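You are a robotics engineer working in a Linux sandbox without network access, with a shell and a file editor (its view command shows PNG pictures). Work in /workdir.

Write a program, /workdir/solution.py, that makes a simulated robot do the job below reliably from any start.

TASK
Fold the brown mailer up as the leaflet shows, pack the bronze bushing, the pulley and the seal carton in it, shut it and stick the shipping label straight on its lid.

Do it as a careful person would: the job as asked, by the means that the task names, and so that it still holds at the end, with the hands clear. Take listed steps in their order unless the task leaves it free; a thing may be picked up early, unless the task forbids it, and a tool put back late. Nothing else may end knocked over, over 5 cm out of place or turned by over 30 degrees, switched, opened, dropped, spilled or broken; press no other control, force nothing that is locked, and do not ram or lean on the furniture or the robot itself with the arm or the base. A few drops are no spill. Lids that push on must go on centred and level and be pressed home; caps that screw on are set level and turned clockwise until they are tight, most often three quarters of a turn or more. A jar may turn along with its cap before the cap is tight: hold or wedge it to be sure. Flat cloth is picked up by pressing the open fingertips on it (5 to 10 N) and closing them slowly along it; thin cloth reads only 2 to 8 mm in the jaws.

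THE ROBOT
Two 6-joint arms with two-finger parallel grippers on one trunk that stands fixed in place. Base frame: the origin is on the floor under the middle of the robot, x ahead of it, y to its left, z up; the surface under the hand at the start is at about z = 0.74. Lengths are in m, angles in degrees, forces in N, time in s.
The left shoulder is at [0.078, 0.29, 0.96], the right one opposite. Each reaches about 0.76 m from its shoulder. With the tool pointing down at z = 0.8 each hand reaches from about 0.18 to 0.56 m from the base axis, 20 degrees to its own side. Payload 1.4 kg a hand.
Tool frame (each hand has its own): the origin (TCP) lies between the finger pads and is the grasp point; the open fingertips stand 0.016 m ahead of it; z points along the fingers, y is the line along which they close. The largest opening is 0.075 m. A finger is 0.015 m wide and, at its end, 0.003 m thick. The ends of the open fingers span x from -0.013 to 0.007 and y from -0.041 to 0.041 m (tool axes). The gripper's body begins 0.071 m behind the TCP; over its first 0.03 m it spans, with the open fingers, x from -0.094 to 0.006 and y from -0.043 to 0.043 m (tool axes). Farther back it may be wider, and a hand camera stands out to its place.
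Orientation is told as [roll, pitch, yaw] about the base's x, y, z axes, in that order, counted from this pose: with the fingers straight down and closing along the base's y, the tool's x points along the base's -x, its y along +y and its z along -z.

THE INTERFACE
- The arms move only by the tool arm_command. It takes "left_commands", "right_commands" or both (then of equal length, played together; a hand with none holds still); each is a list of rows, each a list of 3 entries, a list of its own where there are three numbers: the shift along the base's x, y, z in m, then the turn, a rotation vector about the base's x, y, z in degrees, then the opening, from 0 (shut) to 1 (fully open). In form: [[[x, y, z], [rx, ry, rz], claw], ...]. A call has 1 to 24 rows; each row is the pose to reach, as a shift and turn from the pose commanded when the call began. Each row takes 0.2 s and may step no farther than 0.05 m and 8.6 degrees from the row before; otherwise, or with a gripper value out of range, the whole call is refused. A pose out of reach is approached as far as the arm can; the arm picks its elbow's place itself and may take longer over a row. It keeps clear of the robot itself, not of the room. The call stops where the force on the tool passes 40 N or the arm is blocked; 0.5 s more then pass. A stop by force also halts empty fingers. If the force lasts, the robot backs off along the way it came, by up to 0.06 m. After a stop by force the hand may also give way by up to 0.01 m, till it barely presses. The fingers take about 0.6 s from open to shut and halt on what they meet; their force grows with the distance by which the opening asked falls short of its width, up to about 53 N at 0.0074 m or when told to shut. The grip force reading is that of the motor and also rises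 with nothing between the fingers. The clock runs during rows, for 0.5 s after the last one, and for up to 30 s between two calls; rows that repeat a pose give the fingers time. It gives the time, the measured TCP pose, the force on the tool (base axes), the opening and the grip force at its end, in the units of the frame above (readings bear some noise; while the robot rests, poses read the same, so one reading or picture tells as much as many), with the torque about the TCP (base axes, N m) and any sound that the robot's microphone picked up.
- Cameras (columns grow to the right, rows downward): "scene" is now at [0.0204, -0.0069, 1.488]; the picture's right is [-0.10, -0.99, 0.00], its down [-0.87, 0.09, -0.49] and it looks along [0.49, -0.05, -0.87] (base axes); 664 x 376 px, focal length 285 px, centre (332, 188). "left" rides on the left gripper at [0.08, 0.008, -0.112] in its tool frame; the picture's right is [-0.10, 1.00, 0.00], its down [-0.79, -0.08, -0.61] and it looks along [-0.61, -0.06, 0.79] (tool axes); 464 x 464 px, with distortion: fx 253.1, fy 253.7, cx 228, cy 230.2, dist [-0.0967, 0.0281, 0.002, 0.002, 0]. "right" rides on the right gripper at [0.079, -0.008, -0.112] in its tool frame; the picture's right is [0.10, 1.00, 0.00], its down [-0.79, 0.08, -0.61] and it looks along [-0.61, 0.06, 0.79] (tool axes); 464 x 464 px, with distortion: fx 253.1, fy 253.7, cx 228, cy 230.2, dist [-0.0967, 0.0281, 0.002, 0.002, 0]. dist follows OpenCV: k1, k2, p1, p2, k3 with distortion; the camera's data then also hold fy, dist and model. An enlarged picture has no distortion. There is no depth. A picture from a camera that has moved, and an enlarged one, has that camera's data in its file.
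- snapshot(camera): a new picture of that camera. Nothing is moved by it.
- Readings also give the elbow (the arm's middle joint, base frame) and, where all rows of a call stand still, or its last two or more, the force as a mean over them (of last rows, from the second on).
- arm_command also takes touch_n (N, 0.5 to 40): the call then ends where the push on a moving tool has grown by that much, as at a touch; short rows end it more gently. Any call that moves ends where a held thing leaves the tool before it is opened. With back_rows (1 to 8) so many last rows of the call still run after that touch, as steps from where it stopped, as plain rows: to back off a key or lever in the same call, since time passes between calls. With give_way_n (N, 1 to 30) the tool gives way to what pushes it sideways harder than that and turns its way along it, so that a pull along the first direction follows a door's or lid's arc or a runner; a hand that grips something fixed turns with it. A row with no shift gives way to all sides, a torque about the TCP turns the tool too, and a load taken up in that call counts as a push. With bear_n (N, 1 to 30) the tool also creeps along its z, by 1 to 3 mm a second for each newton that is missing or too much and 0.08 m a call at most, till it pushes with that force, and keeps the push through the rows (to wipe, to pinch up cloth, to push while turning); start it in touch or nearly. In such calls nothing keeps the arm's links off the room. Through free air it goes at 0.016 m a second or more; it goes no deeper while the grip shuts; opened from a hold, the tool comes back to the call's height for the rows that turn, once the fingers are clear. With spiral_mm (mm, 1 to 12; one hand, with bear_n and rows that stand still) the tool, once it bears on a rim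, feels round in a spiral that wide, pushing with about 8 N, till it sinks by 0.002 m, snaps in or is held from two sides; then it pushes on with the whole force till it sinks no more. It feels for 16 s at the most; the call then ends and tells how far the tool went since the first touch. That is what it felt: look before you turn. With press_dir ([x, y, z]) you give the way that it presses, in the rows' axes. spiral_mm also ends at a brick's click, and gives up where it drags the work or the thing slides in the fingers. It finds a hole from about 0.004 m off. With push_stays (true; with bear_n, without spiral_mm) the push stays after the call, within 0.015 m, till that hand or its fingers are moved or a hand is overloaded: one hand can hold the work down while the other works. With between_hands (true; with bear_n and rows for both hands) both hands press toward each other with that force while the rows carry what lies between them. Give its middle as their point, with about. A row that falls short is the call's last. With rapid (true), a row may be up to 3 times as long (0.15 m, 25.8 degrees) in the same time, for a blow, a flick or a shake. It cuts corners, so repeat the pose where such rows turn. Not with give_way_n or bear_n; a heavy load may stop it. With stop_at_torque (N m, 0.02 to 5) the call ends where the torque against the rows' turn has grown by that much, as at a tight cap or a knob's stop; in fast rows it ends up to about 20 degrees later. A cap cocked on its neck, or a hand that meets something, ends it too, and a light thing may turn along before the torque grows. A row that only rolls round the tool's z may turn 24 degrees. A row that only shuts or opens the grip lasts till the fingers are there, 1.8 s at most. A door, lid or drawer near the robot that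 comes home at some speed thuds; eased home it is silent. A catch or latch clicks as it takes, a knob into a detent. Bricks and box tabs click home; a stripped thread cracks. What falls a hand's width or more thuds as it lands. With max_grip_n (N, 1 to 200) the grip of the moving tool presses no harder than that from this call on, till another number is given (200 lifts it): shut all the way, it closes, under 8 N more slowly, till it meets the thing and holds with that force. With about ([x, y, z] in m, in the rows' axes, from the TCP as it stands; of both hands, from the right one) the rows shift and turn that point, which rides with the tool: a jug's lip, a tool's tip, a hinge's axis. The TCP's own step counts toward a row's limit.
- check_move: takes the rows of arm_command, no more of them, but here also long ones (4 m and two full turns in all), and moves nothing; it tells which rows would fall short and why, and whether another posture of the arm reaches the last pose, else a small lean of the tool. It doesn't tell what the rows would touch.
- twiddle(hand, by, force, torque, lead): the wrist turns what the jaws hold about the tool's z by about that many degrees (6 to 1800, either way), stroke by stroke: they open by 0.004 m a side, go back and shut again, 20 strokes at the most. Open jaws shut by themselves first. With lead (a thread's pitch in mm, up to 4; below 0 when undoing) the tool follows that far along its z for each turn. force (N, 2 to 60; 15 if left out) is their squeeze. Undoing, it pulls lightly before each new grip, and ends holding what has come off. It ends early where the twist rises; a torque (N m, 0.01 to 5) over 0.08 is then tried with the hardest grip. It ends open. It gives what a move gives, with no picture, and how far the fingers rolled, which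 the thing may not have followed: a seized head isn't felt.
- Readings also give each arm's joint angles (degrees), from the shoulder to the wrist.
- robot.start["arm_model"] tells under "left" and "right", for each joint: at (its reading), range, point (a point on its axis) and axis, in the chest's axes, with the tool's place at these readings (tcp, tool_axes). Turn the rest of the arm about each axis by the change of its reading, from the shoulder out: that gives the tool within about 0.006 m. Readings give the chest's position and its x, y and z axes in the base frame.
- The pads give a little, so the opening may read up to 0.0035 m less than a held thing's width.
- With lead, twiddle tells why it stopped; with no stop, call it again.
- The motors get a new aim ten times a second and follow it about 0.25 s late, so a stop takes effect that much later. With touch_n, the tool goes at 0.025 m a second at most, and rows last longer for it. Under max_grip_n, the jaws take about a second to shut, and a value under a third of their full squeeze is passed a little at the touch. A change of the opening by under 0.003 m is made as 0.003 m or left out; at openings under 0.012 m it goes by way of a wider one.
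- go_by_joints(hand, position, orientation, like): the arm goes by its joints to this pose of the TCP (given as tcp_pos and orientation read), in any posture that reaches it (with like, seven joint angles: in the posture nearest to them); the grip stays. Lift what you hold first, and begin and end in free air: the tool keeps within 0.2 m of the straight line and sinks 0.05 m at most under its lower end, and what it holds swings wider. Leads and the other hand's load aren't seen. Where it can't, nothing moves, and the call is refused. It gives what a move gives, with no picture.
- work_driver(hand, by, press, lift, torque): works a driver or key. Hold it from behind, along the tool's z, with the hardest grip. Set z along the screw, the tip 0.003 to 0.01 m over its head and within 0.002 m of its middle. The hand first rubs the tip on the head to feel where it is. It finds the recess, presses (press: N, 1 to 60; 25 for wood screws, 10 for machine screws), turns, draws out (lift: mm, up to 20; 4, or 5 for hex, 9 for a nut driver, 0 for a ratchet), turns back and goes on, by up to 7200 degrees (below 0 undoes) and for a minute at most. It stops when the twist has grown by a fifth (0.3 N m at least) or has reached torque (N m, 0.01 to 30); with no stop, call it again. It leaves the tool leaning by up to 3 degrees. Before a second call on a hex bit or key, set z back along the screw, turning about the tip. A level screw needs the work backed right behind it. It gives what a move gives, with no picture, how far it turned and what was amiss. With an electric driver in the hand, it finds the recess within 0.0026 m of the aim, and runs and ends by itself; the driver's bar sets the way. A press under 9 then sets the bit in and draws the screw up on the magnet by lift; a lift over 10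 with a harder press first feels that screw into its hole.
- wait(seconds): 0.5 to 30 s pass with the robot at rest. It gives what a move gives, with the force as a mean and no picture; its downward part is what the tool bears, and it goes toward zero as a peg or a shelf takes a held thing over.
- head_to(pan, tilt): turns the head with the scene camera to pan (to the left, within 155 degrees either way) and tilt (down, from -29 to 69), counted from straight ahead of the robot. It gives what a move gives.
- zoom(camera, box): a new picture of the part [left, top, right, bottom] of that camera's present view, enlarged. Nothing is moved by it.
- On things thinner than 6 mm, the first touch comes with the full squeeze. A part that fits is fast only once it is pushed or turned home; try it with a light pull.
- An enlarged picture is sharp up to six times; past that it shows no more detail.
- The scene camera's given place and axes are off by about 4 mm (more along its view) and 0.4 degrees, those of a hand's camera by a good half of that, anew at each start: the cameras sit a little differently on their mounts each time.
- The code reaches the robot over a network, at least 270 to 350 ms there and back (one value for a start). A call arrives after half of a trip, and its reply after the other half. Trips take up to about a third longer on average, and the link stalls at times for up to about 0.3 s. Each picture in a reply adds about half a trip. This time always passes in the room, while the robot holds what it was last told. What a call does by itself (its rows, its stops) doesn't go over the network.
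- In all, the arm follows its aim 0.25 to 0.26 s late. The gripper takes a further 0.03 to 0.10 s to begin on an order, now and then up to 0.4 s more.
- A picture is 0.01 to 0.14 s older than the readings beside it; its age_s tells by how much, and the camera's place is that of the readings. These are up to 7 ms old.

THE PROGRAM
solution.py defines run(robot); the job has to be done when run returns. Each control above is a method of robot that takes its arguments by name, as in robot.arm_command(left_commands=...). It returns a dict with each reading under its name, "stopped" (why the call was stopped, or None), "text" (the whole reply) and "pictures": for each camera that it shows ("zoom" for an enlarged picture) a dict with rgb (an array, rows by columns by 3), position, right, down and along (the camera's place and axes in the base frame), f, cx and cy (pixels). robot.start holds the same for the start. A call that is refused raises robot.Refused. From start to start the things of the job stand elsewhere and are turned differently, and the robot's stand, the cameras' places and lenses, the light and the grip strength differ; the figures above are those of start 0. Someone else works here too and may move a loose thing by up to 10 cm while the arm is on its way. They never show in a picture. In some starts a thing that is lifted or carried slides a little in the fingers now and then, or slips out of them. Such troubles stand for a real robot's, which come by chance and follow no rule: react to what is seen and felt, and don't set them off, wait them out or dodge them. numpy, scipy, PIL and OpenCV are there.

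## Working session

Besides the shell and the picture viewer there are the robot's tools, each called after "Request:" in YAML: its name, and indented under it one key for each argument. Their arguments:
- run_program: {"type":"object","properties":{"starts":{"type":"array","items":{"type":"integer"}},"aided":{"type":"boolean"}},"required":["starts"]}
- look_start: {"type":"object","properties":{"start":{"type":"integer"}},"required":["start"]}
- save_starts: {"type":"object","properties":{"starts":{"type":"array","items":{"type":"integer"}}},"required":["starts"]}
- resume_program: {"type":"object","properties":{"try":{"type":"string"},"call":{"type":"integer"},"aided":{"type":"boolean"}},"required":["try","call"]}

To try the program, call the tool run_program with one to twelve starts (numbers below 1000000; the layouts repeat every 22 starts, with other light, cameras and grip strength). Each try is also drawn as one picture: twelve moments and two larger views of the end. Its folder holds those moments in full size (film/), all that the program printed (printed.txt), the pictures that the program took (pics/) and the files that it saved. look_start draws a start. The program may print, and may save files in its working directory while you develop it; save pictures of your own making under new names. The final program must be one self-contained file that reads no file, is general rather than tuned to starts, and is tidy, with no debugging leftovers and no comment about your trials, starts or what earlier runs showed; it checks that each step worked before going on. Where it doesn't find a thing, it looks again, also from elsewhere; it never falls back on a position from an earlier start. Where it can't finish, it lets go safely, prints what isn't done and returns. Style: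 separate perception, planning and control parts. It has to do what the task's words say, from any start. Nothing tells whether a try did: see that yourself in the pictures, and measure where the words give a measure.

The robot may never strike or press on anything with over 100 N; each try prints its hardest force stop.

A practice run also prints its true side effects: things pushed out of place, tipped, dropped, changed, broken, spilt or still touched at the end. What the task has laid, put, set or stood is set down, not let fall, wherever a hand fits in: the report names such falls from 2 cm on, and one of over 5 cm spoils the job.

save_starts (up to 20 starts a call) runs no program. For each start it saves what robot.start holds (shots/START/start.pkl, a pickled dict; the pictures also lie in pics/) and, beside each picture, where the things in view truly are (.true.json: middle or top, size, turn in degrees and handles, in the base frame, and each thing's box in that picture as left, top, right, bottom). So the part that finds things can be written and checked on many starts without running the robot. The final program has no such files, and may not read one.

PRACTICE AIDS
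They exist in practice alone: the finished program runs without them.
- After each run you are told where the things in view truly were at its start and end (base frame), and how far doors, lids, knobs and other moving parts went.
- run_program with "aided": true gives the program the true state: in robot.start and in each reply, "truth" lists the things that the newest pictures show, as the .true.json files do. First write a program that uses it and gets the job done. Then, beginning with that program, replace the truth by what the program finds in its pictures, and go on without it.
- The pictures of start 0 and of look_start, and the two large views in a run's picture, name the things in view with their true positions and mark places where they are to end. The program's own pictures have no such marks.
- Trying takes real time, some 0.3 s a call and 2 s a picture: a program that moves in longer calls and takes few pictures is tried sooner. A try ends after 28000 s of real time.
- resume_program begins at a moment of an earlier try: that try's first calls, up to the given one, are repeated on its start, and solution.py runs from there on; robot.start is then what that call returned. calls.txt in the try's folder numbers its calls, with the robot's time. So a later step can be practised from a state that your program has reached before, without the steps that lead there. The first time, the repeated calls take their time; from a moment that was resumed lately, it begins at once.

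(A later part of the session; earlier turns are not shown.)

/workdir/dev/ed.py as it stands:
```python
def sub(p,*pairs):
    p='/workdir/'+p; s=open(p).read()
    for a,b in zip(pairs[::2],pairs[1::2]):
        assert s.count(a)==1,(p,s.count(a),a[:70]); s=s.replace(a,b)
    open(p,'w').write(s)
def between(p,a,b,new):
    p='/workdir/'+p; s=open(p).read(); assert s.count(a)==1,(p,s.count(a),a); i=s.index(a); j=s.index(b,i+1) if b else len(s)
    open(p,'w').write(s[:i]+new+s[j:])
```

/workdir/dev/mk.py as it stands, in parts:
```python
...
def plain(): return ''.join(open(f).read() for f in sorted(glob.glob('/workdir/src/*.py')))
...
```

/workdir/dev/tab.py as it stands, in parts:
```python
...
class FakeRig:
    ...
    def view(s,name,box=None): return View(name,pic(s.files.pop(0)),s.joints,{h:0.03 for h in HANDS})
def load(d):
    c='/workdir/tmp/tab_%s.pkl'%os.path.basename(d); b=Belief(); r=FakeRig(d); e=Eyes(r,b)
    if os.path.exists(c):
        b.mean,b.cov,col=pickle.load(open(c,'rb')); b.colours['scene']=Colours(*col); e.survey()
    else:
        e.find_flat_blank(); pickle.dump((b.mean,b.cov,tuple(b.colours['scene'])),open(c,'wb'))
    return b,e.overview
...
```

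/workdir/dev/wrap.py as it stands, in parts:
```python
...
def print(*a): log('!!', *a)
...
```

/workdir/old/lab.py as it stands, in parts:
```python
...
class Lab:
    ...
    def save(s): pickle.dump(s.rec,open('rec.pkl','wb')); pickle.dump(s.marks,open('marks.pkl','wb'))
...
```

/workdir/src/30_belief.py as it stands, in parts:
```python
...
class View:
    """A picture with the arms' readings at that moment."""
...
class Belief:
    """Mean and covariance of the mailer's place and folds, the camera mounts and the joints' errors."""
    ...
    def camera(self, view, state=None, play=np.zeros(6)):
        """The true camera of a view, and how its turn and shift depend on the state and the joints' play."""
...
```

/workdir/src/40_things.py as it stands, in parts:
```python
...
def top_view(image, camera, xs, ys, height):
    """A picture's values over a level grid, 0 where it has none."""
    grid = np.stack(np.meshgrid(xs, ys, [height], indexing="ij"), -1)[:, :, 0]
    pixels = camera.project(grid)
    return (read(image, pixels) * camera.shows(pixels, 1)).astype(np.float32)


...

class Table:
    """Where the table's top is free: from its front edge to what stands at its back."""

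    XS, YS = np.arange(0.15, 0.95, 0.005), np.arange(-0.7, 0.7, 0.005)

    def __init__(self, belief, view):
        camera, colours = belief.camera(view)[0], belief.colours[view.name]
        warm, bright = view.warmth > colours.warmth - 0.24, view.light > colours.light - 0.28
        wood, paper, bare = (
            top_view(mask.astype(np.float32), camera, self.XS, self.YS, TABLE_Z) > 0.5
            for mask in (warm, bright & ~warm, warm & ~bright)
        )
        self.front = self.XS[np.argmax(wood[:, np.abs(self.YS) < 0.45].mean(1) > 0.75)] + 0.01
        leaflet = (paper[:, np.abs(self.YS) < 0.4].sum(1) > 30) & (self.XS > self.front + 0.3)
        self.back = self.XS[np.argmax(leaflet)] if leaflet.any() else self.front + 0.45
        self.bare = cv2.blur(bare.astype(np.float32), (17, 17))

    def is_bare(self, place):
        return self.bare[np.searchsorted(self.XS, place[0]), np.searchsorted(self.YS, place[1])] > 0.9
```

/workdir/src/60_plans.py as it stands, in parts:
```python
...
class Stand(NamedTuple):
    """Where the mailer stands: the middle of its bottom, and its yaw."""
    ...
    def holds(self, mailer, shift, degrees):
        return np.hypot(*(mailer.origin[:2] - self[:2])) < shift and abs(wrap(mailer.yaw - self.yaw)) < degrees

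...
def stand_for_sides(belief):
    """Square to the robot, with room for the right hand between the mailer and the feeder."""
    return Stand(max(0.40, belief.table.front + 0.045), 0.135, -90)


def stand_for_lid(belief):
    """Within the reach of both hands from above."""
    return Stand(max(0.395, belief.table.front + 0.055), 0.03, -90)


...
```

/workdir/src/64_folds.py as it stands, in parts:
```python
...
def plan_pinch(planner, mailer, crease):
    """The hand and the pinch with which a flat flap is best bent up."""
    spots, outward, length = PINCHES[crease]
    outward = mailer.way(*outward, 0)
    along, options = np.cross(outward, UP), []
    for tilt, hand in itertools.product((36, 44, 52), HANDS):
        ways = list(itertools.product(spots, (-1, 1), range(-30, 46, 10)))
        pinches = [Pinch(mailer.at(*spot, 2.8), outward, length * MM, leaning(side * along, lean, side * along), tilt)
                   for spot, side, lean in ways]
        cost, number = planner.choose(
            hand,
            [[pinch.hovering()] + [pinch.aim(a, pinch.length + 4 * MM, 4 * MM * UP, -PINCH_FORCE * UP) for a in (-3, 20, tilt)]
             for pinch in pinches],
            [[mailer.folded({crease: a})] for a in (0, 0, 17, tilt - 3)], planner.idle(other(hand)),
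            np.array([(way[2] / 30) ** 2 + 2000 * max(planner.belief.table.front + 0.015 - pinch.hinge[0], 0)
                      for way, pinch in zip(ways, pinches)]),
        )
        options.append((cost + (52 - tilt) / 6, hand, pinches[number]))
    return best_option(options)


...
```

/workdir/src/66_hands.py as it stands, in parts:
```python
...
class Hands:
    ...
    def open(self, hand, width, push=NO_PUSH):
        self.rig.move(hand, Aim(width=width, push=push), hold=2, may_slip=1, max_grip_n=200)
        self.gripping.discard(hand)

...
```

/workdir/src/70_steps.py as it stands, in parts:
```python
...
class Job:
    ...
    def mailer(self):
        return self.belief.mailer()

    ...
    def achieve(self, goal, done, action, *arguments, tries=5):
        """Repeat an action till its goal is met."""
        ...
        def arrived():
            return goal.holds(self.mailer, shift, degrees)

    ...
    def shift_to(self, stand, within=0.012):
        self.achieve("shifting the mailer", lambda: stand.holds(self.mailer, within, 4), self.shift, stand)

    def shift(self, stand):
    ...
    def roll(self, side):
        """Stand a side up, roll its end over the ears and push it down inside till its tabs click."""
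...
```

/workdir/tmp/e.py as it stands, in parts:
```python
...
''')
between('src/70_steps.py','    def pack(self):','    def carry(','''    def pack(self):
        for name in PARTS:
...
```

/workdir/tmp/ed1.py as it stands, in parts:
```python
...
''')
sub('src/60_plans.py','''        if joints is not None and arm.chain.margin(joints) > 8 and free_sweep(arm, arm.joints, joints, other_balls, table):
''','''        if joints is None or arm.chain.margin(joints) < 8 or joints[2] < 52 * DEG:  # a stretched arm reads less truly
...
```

```bash
cd /workdir && for d in runs/119_* runs/120_* runs/121_* runs/123_*; do [ -f $d/trace.txt ] && { n=${d##*start}; echo "== $d L$((n%22)) $(grep 'label at yaw' $d/log.txt | tail -1 | cut -c1-80) $(grep -E 'spot shipping label|hand shipping label' $d/log.txt | sed -n '2,3p' | sed 's/.*label p[0-9]* //' | tr '\n' ' ')"; grep -A10 '> taking the label' $d/trace.txt | tail -9 | sed -E 's/^#[0-9]+ r \[[^]]*\] //; s/ *\(.*//' | tr '\n' '|'; echo; }; done | cut -c1-330
```

```text
== runs/119_start113 L3   label at yaw -91 [16, 52, 1] take lean 47 cost 3.1 (407,-381,-92) q0.99 true (409,-378,815,-92) tilt 0 (408,-381,-92) q0.99 true (409,-378,815,-92) tilt 0 
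lag[-1 -0 -1] F[1 1 1] w30  |lag[-1 5 3] F[-1 -2 0] w30  |lag[1 -1 -0] F[-0 -2 2] w30  |lag[1 -1 1] F[0 -1 2] w30  |lag[0 -1 0] F[-1 -2 1] w30  |lag[-0 0 0] F[-1 1 -3] w12  |lag[0 -1 -1] F[0 0 1] w0  |lag[0 -1 -0] F[-0 1 -2] w0  |lag[0 3 3] F[-1 0 -2] w0  |
== runs/119_start132 L0   label at yaw -95 [-8, 52, 1] take lean 46 cost 2.3 (403,-426,-96) q0.99 true (402,-423,815,-96) tilt 0 (400,-423,-96) q0.99 true (402,-423,815,-96) tilt 0 
lag[0 -1 -1] F[-0 -1 2] w30  |lag[1 7 6] F[0 -2 0] w30  |lag[-0 -0 -2] F[1 -2 2] w30  |lag[1 2 1] F[1 -2 0] w30  |lag[-0 1 0] F[-0 -2 -0] w30  |lag[-1 2 1] F[0 0 -3] w12  |lag[-1 1 -0] F[0 0 -2] w0  |lag[-2 2 0] F[-1 -2 1] w0  |lag[1 3 2] F[-0 1 -2] w0  |
== runs/119_start206 L8   label at yaw -91 [0, 52, 1] take lean 45 cost 0.5 (413,-283,-88) q0.99 true (413,-282,815,-88) tilt 0 (412,-284,-88) q0.99 true (413,-282,815,-88) tilt 0 
lag[0 -2 -1] F[1 -1 2] w30  |lag[3 0 1] F[-0 -1 1] w30  |lag[2 -1 -1] F[0 -3 2] w30  |lag[-0 3 3] F[0 -2 0] w30  |lag[-1 0 -0] F[0 -1 1] w30  |lag[-1 5 5] F[-1 -1 -2] w12  |lag[-1 3 -3] F[-0 -4 2] w0  |lag[-1 2 -1] F[1 -4 5] w0  |lag[0 2 2] F[0 -1 -2] w0  |
== runs/119_start21 L21  

== runs/119_start213 L15   label at yaw -89 [0, 52, 1] take lean 45 cost 0.4 (413,-254,-114) q0.99 true (412,-253,815,-114) tilt 0 (415,-255,66) q0.99 true (412,-253,815,-114) tilt 0 
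lag[1 2 1] F[-1 -0 2] w30  |lag[-1 2 3] F[-1 -1 1] w30  |lag[1 1 2] F[1 -3 1] w30  |lag[1 -1 -1] F[0 -2 1] w30  |lag[0 -1 -1] F[0 -2 2] w30  |lag[2 4 3] F[-1 -1 -3] w12  |lag[1 1 -4] F[-2 -2 -0] w0  |lag[2 2 -3] F[-3 -3 3] w0  |lag[0 2 2] F[1 1 -3] w0  |
== runs/119_start217 L19   label at yaw -98 [-8, 52, 1] take lean 46 cost 0.8 (602,-138,-124) q0.99 true (601,-137,815,-124) tilt 0 (602,-139,56) q0.99 true (601,-137,815,-124) tilt 0 
lag[-1 1 4] F[-0 -1 1] w30  |lag[-2 3 6] F[4 -4 -0] w30  |lag[1 2 3] F[4 -4 1] w30  |lag[1 -2 -0] F[2 -3 1] w30  |lag[-0 -2 -1] F[4 -3 1] w30  |lag[-1 -0 0] F[4 -5 2] w30  |lag[0 4 5] F[2 -2 -1] w12  |lag[-0 2 -2] F[-1 -2 0] w0  |lag[0 2 -2] F[-3 0 1] w0  |
== runs/119_start221 L1   label at yaw -92 [0, 52, 1] take lean 45 cost 0.4 (578,-279,-113) q0.99 true (575,-277,815,-113) tilt 0 (576,-276,68) q0.99 true (575,-277,815,-113) tilt 0 
lag[1 1 5] F[-0 -1 0] w30  |lag[1 3 4] F[1 -3 2] w30  |lag[2 1 1] F[-0 -4 1] w30  |lag[1 -0 0] F[1 -4 1] w30  |lag[1 -2 -1] F[1 -3 1] w30  |lag[-1 0 -1] F[1 -1 1] w30  |lag[-1 5 7] F[-1 -2 -2] w12  |lag[-1 3 -0] F[-1 -0 -1] w0  |lag[1 3 2] F[-2 1 0] w1  |
== runs/119_start222 L2   label at yaw -89 [0, 52, 1] take lean 45 cost 0.4 (603,-250,-86) q0.99 true (601,-250,815,-85) tilt 0 (601,-250,-86) q0.99 true (601,-250,815,-85) tilt 0 
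lag[1 1 5] F[-0 -0 1] w30  |lag[3 -0 3] F[1 -3 1] w30  |lag[2 1 1] F[-0 -4 2] w30  |lag[0 -1 -1] F[-0 -2 1] w30  |lag[-0 6 8] F[-0 -2 -0] w12  |lag[0 3 -3] F[-1 -0 0] w0  |lag[0 3 -2] F[0 -3 4] w0  |lag[1 3 7] F[-0 -1 -2] w0  |lag[2 1 7] F[0 -0 -3] w0  |
== runs/119_start229 L9   label at yaw -91 [0, 52, 1] take lean 45 cost 0.4 (587,-355,-116) q0.99 true (584,-354,815,-116) tilt 0 (585,-356,64) q1.00 true (584,-354,815,-116) tilt 0 
lag[2 1 4] F[-0 -1 2] w30  |lag[0 5 4] F[1 -3 2] w30  |lag[2 1 0] F[0 -4 1] w30  |lag[2 -1 -1] F[-0 -2 2] w30  |lag[-0 2 0] F[0 -3 1] w30  |lag[0 2 0] F[-1 -3 2] w30  |lag[2 4 7] F[-2 -0 -2] w12  |lag[1 2 -3] F[0 -2 0] w0  |lag[0 1 -2] F[-1 0 1] w0  |
== runs/119_start231 L11   label at yaw -88 [0, 52, 1] take lean 45 cost 0.4 (448,-341,-124) q0.99 true (448,-339,815,-124) tilt 0 (447,-340,56) q1.00 true (448,-339,815,-124) tilt 0 
lag[0 0 2] F[1 0 1] w30  |lag[-3 6 4] F[1 -3 0] w30  |lag[0 1 0] F[1 -3 1] w30  |lag[1 3 4] F[-2 -0 -2] w12  |lag[0 1 -1] F[-1 -0 0] w0  |lag[1 1 0] F[-2 1 1] w0  |lag[-1 2 4] F[1 -0 -2] w0  |lag[-2 2 4] F[1 0 -2] w0  |lag[-2 1 2] F[1 -2 -1] w0  |
== runs/119_start236 L16   label at yaw -88 [0, 52, 1] take lean 45 cost 0.4 (606,-304,-93) q0.99 true (607,-302,815,-93) tilt 0 (605,-305,-93) q0.99 true (607,-302,815,-93) tilt 0 
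lag[1 1 3] F[0 1 1] w30  |lag[2 5 5] F[0 -3 1] w30  |lag[3 2 1] F[-1 -3 2] w30  |lag[-0 0 -1] F[-0 -4 0] w30  |lag[0 3 4] F[0 -1 -3] w12  |lag[-1 0 1] F[-1 2 -3] w0  |lag[1 -1 -0] F[-1 4 -1] w0  |lag[-1 0 4] F[-1 1 -3] w0  |lag[-0 3 6] F[-1 -0 -3] w0  |
== runs/119_start240 L20   label at yaw -91 [0, 52, 1] take lean 45 cost 0.4 (477,-385,-94) q0.99 true (477,-384,815,-94) tilt 0 (477,-386,-94) q0.99 true (477,-384,815,-94) tilt 0 
lag[-1 0 0] F[0 0 1] w30  |lag[-1 5 4] F[1 -3 0] w30  |lag[-1 0 -1] F[-0 -3 2] w30  |lag[-1 2 3] F[-1 -1 -3] w12  |lag[-1 0 -1] F[-0 -1 -1] w0  |lag[-1 0 -1] F[-1 -1 -2] w0  |lag[-1 1 3] F[0 1 -2] w0  |lag[-0 1 3] F[-1 0 -1] w0  |lag[-0 2 5] F[0 -1 -3] w0  |
== runs/120_start224 L4   label at yaw -96 [0, 52, 1] take lean 45 cost 0.4 (509,-198,-69) q0.99 true (507,-196,815,-69) tilt 0 (508,-196,-68) q1.00 true (507,-196,815,-69) tilt 0 
lag[-5 3 4] F[-0 1 2] w30  |lag[-5 3 3] F[0 -1 1] w30  |lag[-3 0 0] F[2 -2 2] w30  |lag[1 -1 -1] F[2 -1 1] w30  |lag[0 -1 -0] F[1 -2 1] w30  |lag[-2 3 6] F[1 -0 -2] w12  |lag[-1 1 -1] F[2 -3 1] w0  |lag[-2 2 0] F[1 -2 -1] w0  |lag[-2 1 4] F[-1 -0 -3] w0  |
== runs/120_start225 L5   label at yaw -90 [8, 52, 1] take lean 46 cost 0.8 (376,-269,-94) q0.99 true (375,-267,815,-94) tilt 0 (376,-269,-94) q0.99 true (375,-267,815,-94) tilt 0 
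lag[-2 1 -0] F[1 -1 2] w30  |lag[-2 4 1] F[-0 -1 2] w30  |lag[0 2 1] F[1 -1 2] w30  |lag[1 -0 -1] F[1 -2 2] w30  |lag[-0 3 1] F[-1 -1 -2] w12  |lag[-1 1 -1] F[-1 -1 -0] w0  |lag[-1 1 1] F[-2 2 -2] w0  |lag[-2 3 3] F[0 -0 -3] w0  |lag[-1 2 3] F[-1 1 -2] w0  |
== runs/120_start226 L6   label at yaw -86 [-16, 60, -1] take lean 47 cost 5.7 (448,-393,-59) q0.99 true (448,-389,815,-59) tilt 0 (445,-395,-58) q0.99 true (448,-389,815,-59) tilt 0 
lag[2 3 2] F[-2 -1 0] w30  |lag[1 5 1] F[0 -0 1] w30  |lag[-1 1 2] F[-0 0 0] w30  |lag[0 1 2] F[-1 -0 1] w30  |lag[1 0 -0] F[-1 -1 1] w30  |lag[-1 -0 2] F[1 0 -2] w12  |lag[-0 -1 0] F[1 -1 0] w0  |lag[-1 -2 -0] F[1 3 0] w0  |lag[1 3 4] F[-0 -1 -3] w0  |
== runs/120_start227 L7   label at yaw -92 [16, 52, 1] take lean 47 cost 3.6 (366,-344,-98) q0.99 true (365,-341,815,-98) tilt 0 (366,-343,82) q1.00 true (365,-341,815,-98) tilt 0 
lag[-2 2 -1] F[-0 -0 2] w30  |lag[-2 2 -1] F[-1 -1 2] w30  |lag[1 1 1] F[-1 -1 2] w30  |lag[1 -0 -0] F[-1 -0 1] w30  |lag[-1 1 0] F[-1 -1 1] w30  |lag[-1 0 -1] F[-1 0 1] w30  |lag[-2 3 1] F[-1 -1 -3] w12  |lag[-2 2 -2] F[-1 -2 0] w0  |lag[-1 2 0] F[-1 2 -0] w0  |
== runs/120_start230 L10   label at yaw -93 [0, 52, 1] take lean 45 cost 0.4 (575,-246,-80) q0.99 true (572,-244,815,-80) tilt 0 (572,-245,-80) q0.99 true (572,-244,815,-80) tilt 0 
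lag[-1 0 -0] F[1 0 1] w30  |lag[-1 3 3] F[1 -2 1] w30  |lag[0 1 0] F[1 -3 1] w30  |lag[-1 3 4] F[-0 -0 -3] w12  |lag[-0 2 0] F[0 1 -1] w0  |lag[0 2 1] F[-0 1 0] w0  |lag[0 3 3] F[-1 1 -2] w0  |lag[1 4 4] F[-1 1 -2] w0  |lag[-1 2 6] F[0 0 -1] w0  |
== runs/120_start232 L12   label at yaw -90 [-16, 60, -1] take lean 47 cost 6.2 (381,-433,-58) q0.99 true (379,-430,815,-58) tilt 0 (377,-432,-58) q0.98 true (379,-430,815,-58) tilt 0 
lag[3 1 2] F[1 1 1] w30  |lag[1 3 1] F[1 -1 0] w30  |lag[-0 3 2] F[-0 -0 2] w30  |lag[1 0 -0] F[-1 -2 1] w30  |lag[3 4 3] F[0 -1 -1] w12  |lag[3 2 0] F[1 -1 -0] w0  |lag[2 1 1] F[2 1 -1] w0  |lag[4 2 4] F[-1 0 -2] w0  |lag[2 2 3] F[0 -0 -2] w0  |
== runs/120_start233 L13   label at yaw -94 [0, 52, 1] take lean 45 cost 0.4 (498,-425,-94) q1.00 true (499,-423,815,-94) tilt 0 (500,-425,-94) q0.99 true (499,-423,815,-94) tilt 0 
lag[1 2 3] F[0 0 2] w30  |lag[0 4 5] F[-1 -2 2] w30  |lag[0 1 1] F[1 -2 2] w30  |lag[0 -0 1] F[0 -2 1] w30  |lag[0 2 3] F[0 -0 -2] w12  |lag[0 -0 -4] F[1 -2 0] w0  |lag[-1 -0 -5] F[-1 -2 1] w0  |lag[-2 -0 1] F[0 1 -3] w0  |lag[0 3 4] F[-0 -0 -3] w0  |
== runs/120_start234 L14   label at yaw -94 [0, 52, 1] take lean 45 cost 0.4 (512,-360,-93) q0.99 true (513,-358,815,-93) tilt 0 (512,-360,-93) q1.00 true (513,-358,815,-93) tilt 0 
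lag[-1 1 2] F[1 0 2] w30  |lag[-2 4 3] F[1 -3 1] w30  |lag[-1 2 1] F[1 -2 2] w30  |lag[-0 0 -0] F[0 -2 1] w30  |lag[-0 2 3] F[-1 -0 -3] w12  |lag[-0 0 -2] F[0 -0 -2] w0  |lag[-0 0 -1] F[0 2 -0] w0  |lag[-2 1 2] F[-1 -1 -3] w0  |lag[-1 3 4] F[-1 0 -2] w0  |
== runs/120_start237 L17   label at yaw -91 [8, 52, 1] take lean 46 cost 1.6 (572,-269,-58) q0.99 true (571,-268,815,-58) tilt 0 (571,-269,-58) q0.98 true (571,-268,815,-58) tilt 0 
lag[0 -0 1] F[-1 0 1] w30  |lag[-1 2 3] F[2 -2 1] w30  |lag[-1 -3 -3] F[-0 -3 1] w30  |lag[-0 -1 -1] F[0 -1 2] w30  |lag[-1 2 2] F[0 -2 1] w30  |lag[-0 0 1] F[1 -2 1] w30  |lag[-3 4 9] F[1 -1 -2] w12  |lag[-1 2 -3] F[2 -4 1] w0  |lag[-3 1 -2] F[3 -6 2] w0  |
== runs/120_start238 L18   label at yaw -90 [0, 52, 1] take lean 45 cost 0.4 (590,-224,-110) q0.99 true (589,-223,815,-109) tilt 0 (589,-223,-109) q0.99 true (589,-223,815,-109) tilt 0 
lag[1 1 4] F[-1 -1 2] w30  |lag[0 3 4] F[2 -5 -0] w30  |lag[1 1 2] F[2 -4 2] w30  |lag[1 1 1] F[1 -3 0] w30  |lag[0 0 -0] F[0 -4 1] w30  |lag[-0 3 4] F[-1 -1 -1] w12  |lag[-0 1 -1] F[-0 -0 -2] w0  |lag[0 0 -0] F[-1 3 1] w0  |lag[-2 1 3] F[0 0 -3] w0  |
== runs/120_start241 L21   label at yaw -86 [-8, 52, 1] take lean 46 cost 3.7 (389,-375,-84) q0.99 true (389,-375,815,-84) tilt 0 (389,-375,-84) q0.99 true (389,-375,815,-84) tilt 0 
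lag[1 -0 0] F[1 -0 2] w30  |lag[2 5 5] F[0 -2 -0] w30  |lag[-2 1 0] F[-1 -2 2] w30  |lag[1 -0 -1] F[0 -1 1] w30  |lag[-0 -2 -2] F[0 -2 0] w30  |lag[0 0 -0] F[-0 -2 0] w30  |lag[-2 2 1] F[1 1 -4] w12  |lag[-1 0 -2] F[-0 -2 -0] w0  |lag[-1 0 -2] F[-1 -6 5] w0  |
== runs/120_start242 L0   label at yaw -88 [-8, 52, 1] take lean 46 cost 2.2 (403,-426,-96) q0.99 true (402,-423,815,-96) tilt 0 (403,-424,-96) q1.00 true (402,-423,815,-96) tilt 0 
lag[1 2 1] F[1 -1 1] w30  |lag[2 6 5] F[-0 -2 1] w30  |lag[-1 -0 -0] F[0 -3 1] w30  |lag[-1 0 0] F[-1 -1 2] w30  |lag[-1 2 3] F[0 -0 -2] w12  |lag[-1 1 -0] F[1 -2 -1] w0  |lag[-2 2 2] F[-2 -3 1] w0  |lag[-0 1 1] F[0 1 -2] w0  |lag[1 2 3] F[0 0 -2] w0  |
== runs/121_start225 L5  

== runs/123_start420 L2  

== runs/123_start438 L20  
```

```bash
cd /workdir && python3 - <<'EOF'
from PIL import Image
a=Image.open('runs/128_start643/pics/857_zoom.png').convert('RGB'); b=Image.open('runs/128_start643/pics/859_right.png').convert('RGB').resize((752,752)); c=Image.open('runs/128_start643/pics/875_zoom.png').convert('RGB')
m=Image.new('RGB',(664+752,752)); m.paste(a,(0,0)); m.paste(c,(0,376)); m.paste(b,(664,0)); m.save('tmp/a.png')
EOF
cat runs/128_start643/pics/859_right.json; echo; cat runs/128_start643/pics/857_zoom.json; echo; cat runs/128_start643/pics/875_zoom.json; sed -n 1,100p src/40_things.py
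```

```text
{"position": [0.2397, -0.2923, 0.9688], "right": [-0.7426, -0.0543, -0.6675], "down": [-0.338, 0.8908, 0.3036], "along": [0.5781, 0.4511, -0.6799], "f": 253.1, "cx": 228.0, "cy": 230.2, "fy": 253.7, "dist": [-0.0967, 0.0281, 0.002, 0.002, 0], "model": "radial", "age_s": 0.026}
{"position": [0.0257, 0.0001, 1.4933], "right": [0.0017, -1.0, 0.0], "down": [-0.8292, -0.0014, -0.559], "along": [0.559, 0.001, -0.8292], "f": 1297.3, "cx": -129.9, "cy": 41.8, "age_s": 0.037}
{"position": [0.0257, 0.0001, 1.4933], "right": [0.0017, -1.0, 0.0], "down": [-0.8292, -0.0014, -0.559], "along": [0.559, 0.001, -0.8292], "f": 1297.3, "cx": -129.9, "cy": 41.8, "age_s": 0.033}

def rings(*layers):
    return MM * np.array([(radius * cos(a), radius * sin(a), z) for radius, z in layers for a in range(0, 360, 20)])


def block(x, y, z):
    return MM * np.array([(a * x, b * y, c * z) for a in (-0.5, 0.5) for b in (-0.5, 0.5) for c in (0, 1)])


CARTON, PULLEY, BUSHING, LABEL = "seal carton", "pulley", "bronze bushing", "shipping label"
PARTS = (CARTON, PULLEY, BUSHING)
SHAPES = {
    CARTON: block(50, 40, 17),
    PULLEY: rings((21, 0), (21, 17)),
    BUSHING: rings((19.5, 0), (19.5, 3), (15, 18)),
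    LABEL: block(76, 70, 0),
}
FEEDER_TOP = TABLE_Z + 0.075
FEEDER_MIDDLE = np.array([0.0, 0.048, 0.0])  # from the middle of the label that it offers


class Sighting(NamedTuple):
    """The middle of a thing's foot, its yaw, and how well the picture shows it there (1 at best)."""
    place: np.ndarray
    yaw: float
    quality: float

    def at(self, offset):
        return self.place + np.array(offset) @ turn(UP, self.yaw).T


def thing_evidence(name, view, colours, scale):
    """A picture that is 1 where the colour is that of a thing and -1 where it is not."""
    warmth, light, yellow = view.warmth - colours.warmth, view.light - colours.light, view.yellow - colours.yellow
    neutral = np.minimum((-0.2 - warmth) / 0.06, (warmth + 0.65) / 0.1)
    if name == BUSHING:
        margin = (warmth + 1.5 * yellow - 0.25) / 0.15
    elif name == CARTON:
        margin = (-0.6 - warmth) / 0.15
    elif name == PULLEY:
        margin = np.minimum(neutral, np.clip((light + 1.0) / 0.4, -0.2, 1))
    else:
        side = 2 * int(4 * MM * scale) + 1
        margin = cv2.morphologyEx(np.minimum(neutral, (light + 0.3) / 0.15), cv2.MORPH_CLOSE, np.ones((side, side)))
    return np.clip(margin, -1, 1).astype(np.float32)


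def top_view(image, camera, xs, ys, height):
    """A picture's values over a level grid, 0 where it has none."""
    grid = np.stack(np.meshgrid(xs, ys, [height], indexing="ij"), -1)[:, :, 0]
    pixels = camera.project(grid)
    return (read(image, pixels) * camera.shows(pixels, 1)).astype(np.float32)


def find_thing(name, belief, view, near, reach):
    """The best sighting of a thing within some reach of a place."""
    camera, shape = belief.camera(view)[0], SHAPES[name]
    evidence = thing_evidence(name, view, belief.colours[view.name], camera.scale_at(near))
    cell, inner, outer = 2.5 * MM, 0.8 * shape[:, 1].max(), np.linalg.norm(shape[:, :2], axis=1).max()
    steps = np.arange(-int(1.6 * outer / cell), int(1.6 * outer / cell) + 1) * cell
    radii = np.hypot(*np.meshgrid(steps, steps))
    disc, ring = radii < inner, (radii > 1.25 * outer) & (radii < 1.6 * outer)
    steps = np.arange(-reach - 2 * outer, reach + 2 * outer, cell)
    top = top_view(evidence, camera, near[0] + steps, near[1] + steps, near[2] + shape[:, 2].mean())
    scores = cv2.filter2D(top, -1, disc / disc.sum() - ring / ring.sum())
    scores[np.hypot(*np.meshgrid(steps, steps)) > reach] = -2
    scores[near[0] + steps < belief.table.front - 0.01] = -2
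    start = near[:2] + steps[list(np.unravel_index(scores.argmax(), scores.shape))]

    def covered(pose, growth=1.0):
        points = Sighting(np.r_[pose[:2], near[2]], pose[2], 0).at(shape * [growth, growth, 1])
        hull = cv2.convexHull(np.round(16 * camera.project(points)).astype(np.int32))
        return cv2.fillConvexPoly(np.zeros(evidence.shape, np.uint8), hull, 1, shift=4) > 0

    def refined(pose):
        best = evidence[covered(pose)].sum()
        for size in (4, 2, 1, 2, 0.5, 1, 0.5):
            for move in size * np.vstack([np.diag([MM, MM, 1.5]), -np.diag([MM, MM, 1.5])]):
                while (score := evidence[covered(pose + move)].sum()) > best:
                    pose, best = pose + move, score
        return best, pose

    rough = max((np.r_[start, yaw] for yaw in range(-90, 90, 15)), key=lambda pose: evidence[covered(pose)].sum())
    best, pose = max(refined(rough), refined(rough + [0, 0, 90]), key=lambda fit: fit[0])
    around = evidence[covered(pose, 1.6) & ~covered(pose, 1.2)]
    quality = best / max(covered(pose).sum(), 1) - np.maximum(around, 0).sum() / max(len(around), 1)
    return Sighting(np.r_[pose[:2], near[2]], pose[2], float(quality))


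def facing_feeder(label, belief, view):
    """The sighting of the label on its feeder, turned so that its Y points into the feeder's dark body."""
    camera = belief.camera(view)[0]

    def warmth_behind(option):
        return read(view.warmth, camera.project(option.at([(x, 0.085, 0) for x in (-0.03, 0, 0.03)]))).mean()

    return min((label, label._replace(yaw=wrap(label.yaw + 180))), key=warmth_behind)
```

View /workdir/tmp/a.png

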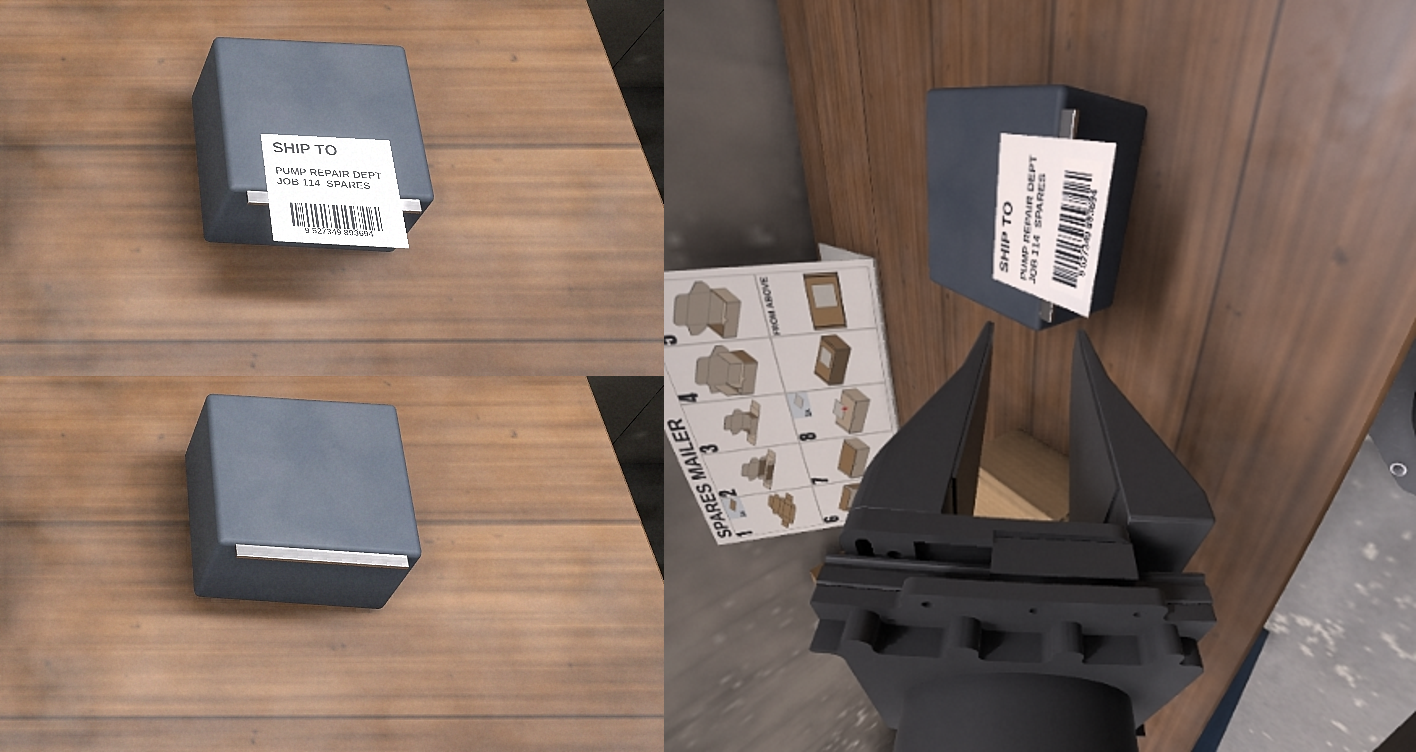

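```bash
cd /workdir && cat > dev/labpnp.py <<'EOF'
import sys,glob,json,os,numpy as np,cv2
from PIL import Image
np.set_printoptions(precision=1,suppress=True)
for d in sorted(glob.glob('/workdir/runs/'+sys.argv[1])):
    fs=sorted(glob.glob(d+'/pics/*_right.png'),key=lambda f:int(os.path.basename(f).split('_')[0]))
    for f in [f for f in fs if int(os.path.basename(f).split('_')[0])>750]:
        c=json.load(open(f[:-4]+'.json')); im=np.array(Image.open(f).convert('RGB')).astype(float)
        g=im.min(2); g[:, :150]=0; g[230:]=0; g[:,340:]=0
        m=cv2.morphologyEx((g>0.78*np.percentile(g[60:200,190:290],97)).astype(np.uint8),cv2.MORPH_CLOSE,np.ones((7,7)))
        m=cv2.morphologyEx(m,cv2.MORPH_OPEN,np.ones((3,3)))
        cs=max(cv2.findContours(m,cv2.RETR_EXTERNAL,cv2.CHAIN_APPROX_NONE)[0],key=cv2.contourArea)
        mm=cv2.morphologyEx(cv2.fillPoly(np.zeros_like(m),[cs],1),cv2.MORPH_OPEN,np.ones((15,15)))
        cs=max(cv2.findContours(mm,cv2.RETR_EXTERNAL,cv2.CHAIN_APPROX_NONE)[0],key=cv2.contourArea)
        q=cv2.approxPolyDP(cv2.convexHull(cs),9,True)[:,0].astype(float)
        if len(q)!=4: print(f,len(q)); continue
        P=cs[:,0].astype(float); L=[]
        for a,b in zip(q,np.roll(q,-1,0)):
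            u=(b-a)/np.linalg.norm(b-a); t=(P-a)@u/np.linalg.norm(b-a); s=np.abs((P-a)@[-u[1],u[0]])
            v=cv2.fitLine(P[(t>.2)&(t<.8)&(s<6)].astype(np.float32),cv2.DIST_HUBER,0,.01,.01).ravel(); L.append(np.cross([v[2],v[3],1],[v[2]+v[0],v[3]+v[1],1]))
        q=np.array([np.cross(L[k-1],L[k]) for k in range(4)]); q=q[:,:2]/q[:,2:]
        s=q[np.argsort(q[:,0])]; l=s[:2][np.argsort(s[:2,1])]; r=s[2:][np.argsort(s[2:,1])]
        K=np.array([[c['f'],0,c['cx']],[0,c['fy'],c['cy']],[0,0,1]])
        O=np.array([[38,35,0],[-38,35,0],[38,-35,0],[-38,-35,0]],float)
        ok,rv,tv=cv2.solvePnP(O,np.vstack([l,r]),K,np.array(c['dist'],float)); R=cv2.Rodrigues(rv)[0]
        A=np.array([[0.10,1,0],[-0.79,0.08,-0.61],[-0.61,0.06,0.79]]); U,_,V=np.linalg.svd(A); A=U@V
        tip=A@(np.array([0,0,16.])-[79,-8,-112]); t=R.T@(tip-tv.ravel()); z=R.T@A[:,2]
        print(os.path.basename(d),int(d.split('start')[1])%22,os.path.basename(f),'take at',t+35*z-[0,0,30],'z',100*z)
EOF
python3 dev/labpnp.py '12[78]_*'; for n in 629; do cat runs/127_start$n/printed.txt | cut -c1-200; done
```

```text
127_start626 10 951_right.png take at [-23.2 -25.7   4.4] z [ -0.2  71.4 -70. ]
127_start627 11 937_right.png take at [-21.2 -26.7  -2.6] z [ -0.8  69.4 -72. ]
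127_start628 12 975_right.png take at [-26.8  17.8  -0.7] z [  1.1 -72.8 -68.5]
127_start629 13 908_right.png take at [-24.  -23.8  -3.8] z [ -0.8  70.3 -71.2]
127_start629 13 927_right.png take at [-25.8 -26.2  -4.9] z [ -0.3  70.1 -71.3]
127_start629 13 943_right.png take at [-26.2 -24.   -3.6] z [ -0.5  70.3 -71.2]
127_start630 14 983_right.png take at [-23.4 -23.4  -1.2] z [  0.7  71.3 -70.1]
127_start631 15 896_right.png take at [-26.5 -23.6  -4.2] z [ -1.   70.6 -70.8]
127_start632 16 984_right.png take at [-29.6 -19.5  -1.1] z [ -1.1  71.2 -70.2]
127_start633 17 941_right.png take at [-23.8 -27.3   1.9] z [ 13.4  70.1 -70.1]
127_start634 18 916_right.png take at [-24.1 -22.8  -2.7] z [ -1.4  70.9 -70.5]
127_start635 19 951_right.png take at [-25.7 -24.6  -2.9] z [-15.   69.4 -70.4]
127_start636 20 933_right.png take at [-25.6 -25.7  -8.1] z [ -0.7  70.8 -70.6]
127_start637 21 1033_right.png take at [-21.8 -25.3  -0. ] z [-14.6  69.9 -70. ]
128_start638 0 897_right.png take at [-24.  -25.   -1.5] z [-14.   70.4 -69.6]
128_start639 1 996_right.png take at [-26.6 -25.3  -1.3] z [ -0.9  70.5 -70.9]
128_start641 3 892_right.png take at [-26.5 -25.9  -1.2] z [ 26.1  68.9 -67.6]
128_start642 4 893_right.png take at [-20.9 -24.4  -6.2] z [  0.8  70.1 -71.3]
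128_start643 5 859_right.png take at [-22.3 -25.9  -0.4] z [ 14.1  70.3 -69.7]
128_start644 6 928_right.png take at [-27.1  24.   -2. ] z [ 13.  -71.9 -68.3]
128_start645 7 1010_right.png take at [-27.2 -27.3  -0.4] z [ 29.2  67.  -68.2]
128_start646 8 914_right.png take at [-21.3 -23.2  -2.2] z [  0.8  70.9 -70.5]
128_start647 9 908_right.png take at [-32.6 -24.4   0.2] z [ -0.6  70.8 -70.7]
Trouble with taking the label: stopped in row 2 (right hand): the held thing left the tool; the commanded pose is now the measured one
Trouble with taking the label: stopped in row 2 (right hand): the held thing left the tool; the commanded pose is now the measured one
The mailer is folded, packed, shut and labelled.
```

```bash
cd /workdir && grep -n "class Camera" -A22 src/*.py | cut -d- -f3- | cut -c1-160; grep -n "def far_spots" -A6 src/*.py | cut -d- -f3-; sed -n 285,305p src/64_folds.py; cat dev/dd.sh; python3 - <<'EOF'
import sys; sys.path.insert(0,'dev')
from ed import sub
sub('src/40_things.py','''        wood, paper, bare = (
            top_view(mask.astype(np.float32), camera, self.XS, self.YS, TABLE_Z) > 0.5
            for mask in (warm, bright & ~warm, warm & ~bright)
        )
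        self.front = self.XS[np.argmax(wood[:, np.abs(self.YS) < 0.45].mean(1) > 0.75)] + 0.01
''','''        paper, bare = (
            top_view(mask.astype(np.float32), camera, self.XS, self.YS, TABLE_Z) > 0.5 for mask in (bright & ~warm, warm & ~bright)
        )
        self.front = front_edge(view, camera)
''','''class Table:
''','''def front_edge(view, camera):
    """The x of the table's front edge. In a picture, the wood begins with the face under that edge."""
    xs, thickness = np.arange(0.15, 0.5, 2 * MM), 0.03
    warmth = np.median(top_view(view.warmth, camera, xs, np.arange(-0.45, 0.45, 0.005), TABLE_Z - thickness), axis=1)
    return xs[4 + np.argmax(warmth[8:] - warmth[:-8])]


class Table:
''')
EOF
python3 dev/tab.py '12[78]_*' | cut -c1-28 | awk '{printf "%s:%s ", $2,$3}'; ls shots | tr '\n' ' '
```

```text
src/30_belief.py:7:class Camera:
    def __init__(self, picture, position, axes):
        self.picture, self.position, self.axes = picture, position, axes
        self.height, self.width = picture["rgb"].shape[:2]

    def project(self, points):
        local = (points - self.position) @ self.axes
        depth = np.maximum(local[..., 2], 1e-3)
        x, y = local[..., 0] / depth, local[..., 1] / depth
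        if "dist" in self.picture:
            k1, k2, p1, p2, _ = self.picture["dist"]
            r2 = np.minimum(x * x + y * y, 2.5)
            gain = 1 + k1 * r2 + k2 * r2 * r2
            x, y = (x * gain + 2 * p1 * x * y + p2 * (r2 + 2 * x * x),
                    y * gain + p1 * (r2 + 2 * y * y) + 2 * p2 * x * y)
        f = self.picture["f"]
        return np.stack([self.picture["cx"] + f * x, self.picture["cy"] + self.picture.get("fy", f) * y], -1)

    def back_project(self, pixel, height):
        """The place at a height that a pixel shows."""
        f = self.picture["f"]
        matrix = np.array([[f, 0, self.picture["cx"]], [0, self.picture.get("fy", f), self.picture["cy"]], [0, 0, 1]], float)
        level = cv2.undistortPoints(np.array([[pixel]], float), matrix, np.array(self.picture.get("dist", [0] * 5), float))
src/64_folds.py:13:def far_spots(side):
    """Where the bottom may be held down while the other hand works at one side."""
    return [(-SIGN[side] * x, y) for x, y in [*itertools.product((60, 40, 20), (-15, 15)), (50, 0), (62, 0)]]


def touch_on(mailer, panel, spot, folds, force=0.0, shapes=None):
    """A touch on a panel's outer face when the mailer has some other folds; shapes are what to keep off."""
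        options.append((cost, hand, sequences[number]))
    return best_option(options)


def holder_room(planner, mailer, hand):
    """The least room that a hand needs to hold the front wall."""
    return planner.swept(hand, [wall_grip(mailer, SIGN[hand] * 45, SIGN[hand], SIGN[hand] * 36)])


def plan_wall_hold(planner, mailer, hand, others):
    """A grip on the front wall that keeps the box still while the other hand works at the lid."""
    force = 10.0 if mailer.at(0, -BOTTOM_Y, 0)[0] > planner.belief.table.front else 2.0
    grips = [wall_grip(mailer, SIGN[hand] * x, camera, SIGN[hand] * lean, -force * UP)
             for x, camera, lean in itertools.product((28, 45), (-1, 1), (0, 12, 24, 36))]
    cost, number = planner.choose(hand, [[grip._replace(width=0.03), clear_of(grip)] for grip in grips], [[mailer]] * 2, others)
    require_room(hand, cost, 600)
    return grips[number]


def twisting(flap, stages, pushes, spot, slant, camera):
    """Aims for jaws on a flap's edge: coming, turning it through stages, letting go."""
#!/bin/bash
# dev/dd.sh RUN_startN [LAST] [python]: dry run from the end of the bearings
cd /workdir; m=$(grep -m1 "== laying out\|== making room" runs/$1/log.txt | grep -o "^#[0-9]*" | tr -d '#')
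OMP_NUM_THREADS=1 OPENBLAS_NUM_THREADS=1 timeout 560 python3 dev/dry.py $1 $m ${2:-8} "Dev.step=1;$3" > tmp/dry_$1.txt 2>&1
10:0.320 11:0.266 12:0.222 13:0.320 14:0.316 15:0.316 16:0.266 17:0.264 18:0.318 19:0.268 20:0.320 21:0.220 0:0.270 1:0.320 2:0.364 3:0.216 4:0.218 5:0.220 6:0.274 7:0.264 8:0.214 9:0.268 0 1 10 11 12 13 14 15 16 17 18 19 2 20 21 3 35 4 44 45 46 47 48 49 5 50 51 52 53 54 55 56 57 58 59 6 60 61 62 63 64 65 66 67 68 69 7 70 71 72 73 74 75 76 77 78 79 8 80 81 82 9 
```

```bash
cd /workdir && python3 - <<'EOF'
import sys; sys.path.insert(0,'dev')
from ed import sub
sub('src/60_plans.py','Stand(max(0.40, belief.table.front + 0.045), 0.135, -90)','Stand(max(0.40, belief.table.front + 0.058), 0.135, -90)','Stand(max(0.395, belief.table.front + 0.055), 0.03, -90)','Stand(max(0.395, belief.table.front + 0.058), 0.03, -90)')
sub('src/64_folds.py','planner.belief.table.front + 0.015 - pinch.hinge[0]','planner.belief.table.front + 0.022 - pinch.hinge[0]')
sub('src/70_steps.py','''        self.achieve("shifting the mailer", lambda: stand.holds(self.mailer, within, 4), self.shift, stand)
''','''        def arrived():  # and far enough on the table not to tip when a finger presses near its front
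            return stand.holds(self.mailer, within, 4) and self.mailer.origin[0] > self.belief.table.front + 0.048

        self.achieve("shifting the mailer", arrived, self.shift, stand)
''')
EOF
cat > tmp/t.py <<'EOF'
import sys,glob,pickle,os
sys.path.insert(0,'/workdir/dev'); import mk
exec(compile(mk.plain(),'sol','exec'))
out={}
for d in sorted(glob.glob('/workdir/runs/1[12][04689]_*')):
    f=d+'/views.pkl'
    if not os.path.exists(f): continue
    V=pickle.load(open(f,'rb'))
    if len(V)<4 or V[0]['view'][1]['rgb'] is None: continue
    n,p,j,w=V[0]['view']; v=View(n,dict(p,rgb=cv2.imdecode(p['rgb'],1)),j,w); b=Belief(); b.mean=pickle.loads(V[2]['prior'])['mean']
    out.setdefault(int(d.split('start')[1])%22,[]).append('%.0f'%(1e3*front_edge(v,b.camera(v)[0])))
for k in sorted(out): print(k,*out[k],end=' | ')
EOF
python3 tmp/t.py; echo; for r in 119_start222 123_start420 122_start420 114_start24; do echo $r; grep -E "look|> |==|!!|pinch" runs/$r/log.txt | grep -A1 -E "shifting|pinch" | grep -E "look|pinch" | cut -c1-70 | awk '{$1=$1};1' | tr '\n' '|'; echo; done
```

```text
0 270 272 | 1 322 | 3 212 | 4 226 | 8 216 | 11 270 | 12 220 214 | 13 316 320 316 | 15 316 | 18 318 318 | 21 224 | 
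119_start222
pinch left [-30. 214.] z [0.17, -0.0, -0.98] tilt 52 cost 2.1|#139 look p40 1s (423,48,-36) d(1,1,-0) tf=23|pinch left [ 40. -52.] z [0.34, -0.0, -0.94] tilt 52 cost 2.6|#164 look p45 2s (449,52,-59) d(2,1,-0) fw=27|#238 look p53 7s (407,133,-90) d(1,2,0) bw=89 fw=91 ERR rbe-36|pinch right [163. -28.] z [-0.0, 0.34, -0.94] tilt 36 cost 6.5|#462 look p85 13s (411,136,-91) d(0,1,-0) rI=10 ERR rbe+6|pinch left [-163. -28.] z [0.0, 0.34, -0.94] tilt 36 cost 6.0|#509 look p90 4s (413,141,-91) d(1,1,0) lI=14|#562 look p95 2s (422,33,-90) d(2,0,0)|#687 look p109 2s (423,34,-89) d(2,1,-0)|
123_start420
pinch left [-30. 214.] z [0.17, 0.0, -0.98] tilt 52 cost 2.1|#137 look p37 1s (425,52,-37) d(0,-0,-0) tf=24|pinch left [ 40. -52.] z [0.34, 0.0, -0.94] tilt 52 cost 2.7|#243 look p50 4s (412,135,-89) d(-0,-0,-0) fw=90 ERR rbe-36|pinch right [163. -28.] z [0.0, 0.34, -0.94] tilt 36 cost 10.2|#447 look p79 4s (415,135,-91) d(-0,-0,-1) rI=13|pinch left [-163. -28.] z [-0.0, 0.34, -0.94] tilt 36 cost 7.5|#512 look p86 3s (415,141,-89) d(0,-1,-0) lI=14|#562 look p91 2s (424,33,-90) d(1,-1,1)|
122_start420

114_start24
pinch left [-30. 214.] z [0.17, -0.0, -0.98] tilt 52 cost 2.1|#130 look p40 1s (421,53,-39) d(1,0,0) tf=24|pinch left [ 40. -52.] z [0.34, 0.0, -0.94] tilt 52 cost 2.7|#154 look p45 2s (441,58,-59) d(1,0,-0) fw=24|#232 look p54 4s (408,135,-90) d(0,0,0) fw=89|pinch right [163. -28.] z [0.0, 0.34, -0.94] tilt 36 cost 8.7|#439 look p83 5s (412,131,-92) d(0,0,0) rI=14|pinch left [-163. -28.] z [-0.0, 0.34, -0.94] tilt 36 cost 6.2|#490 look p88 3s (413,136,-91) d(1,-0,-0) lI=14|#544 look p93 2s (418,34,-89) d(2,-1,-0)|grep: runs/122_start420/log.txt: No such file or directory
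```

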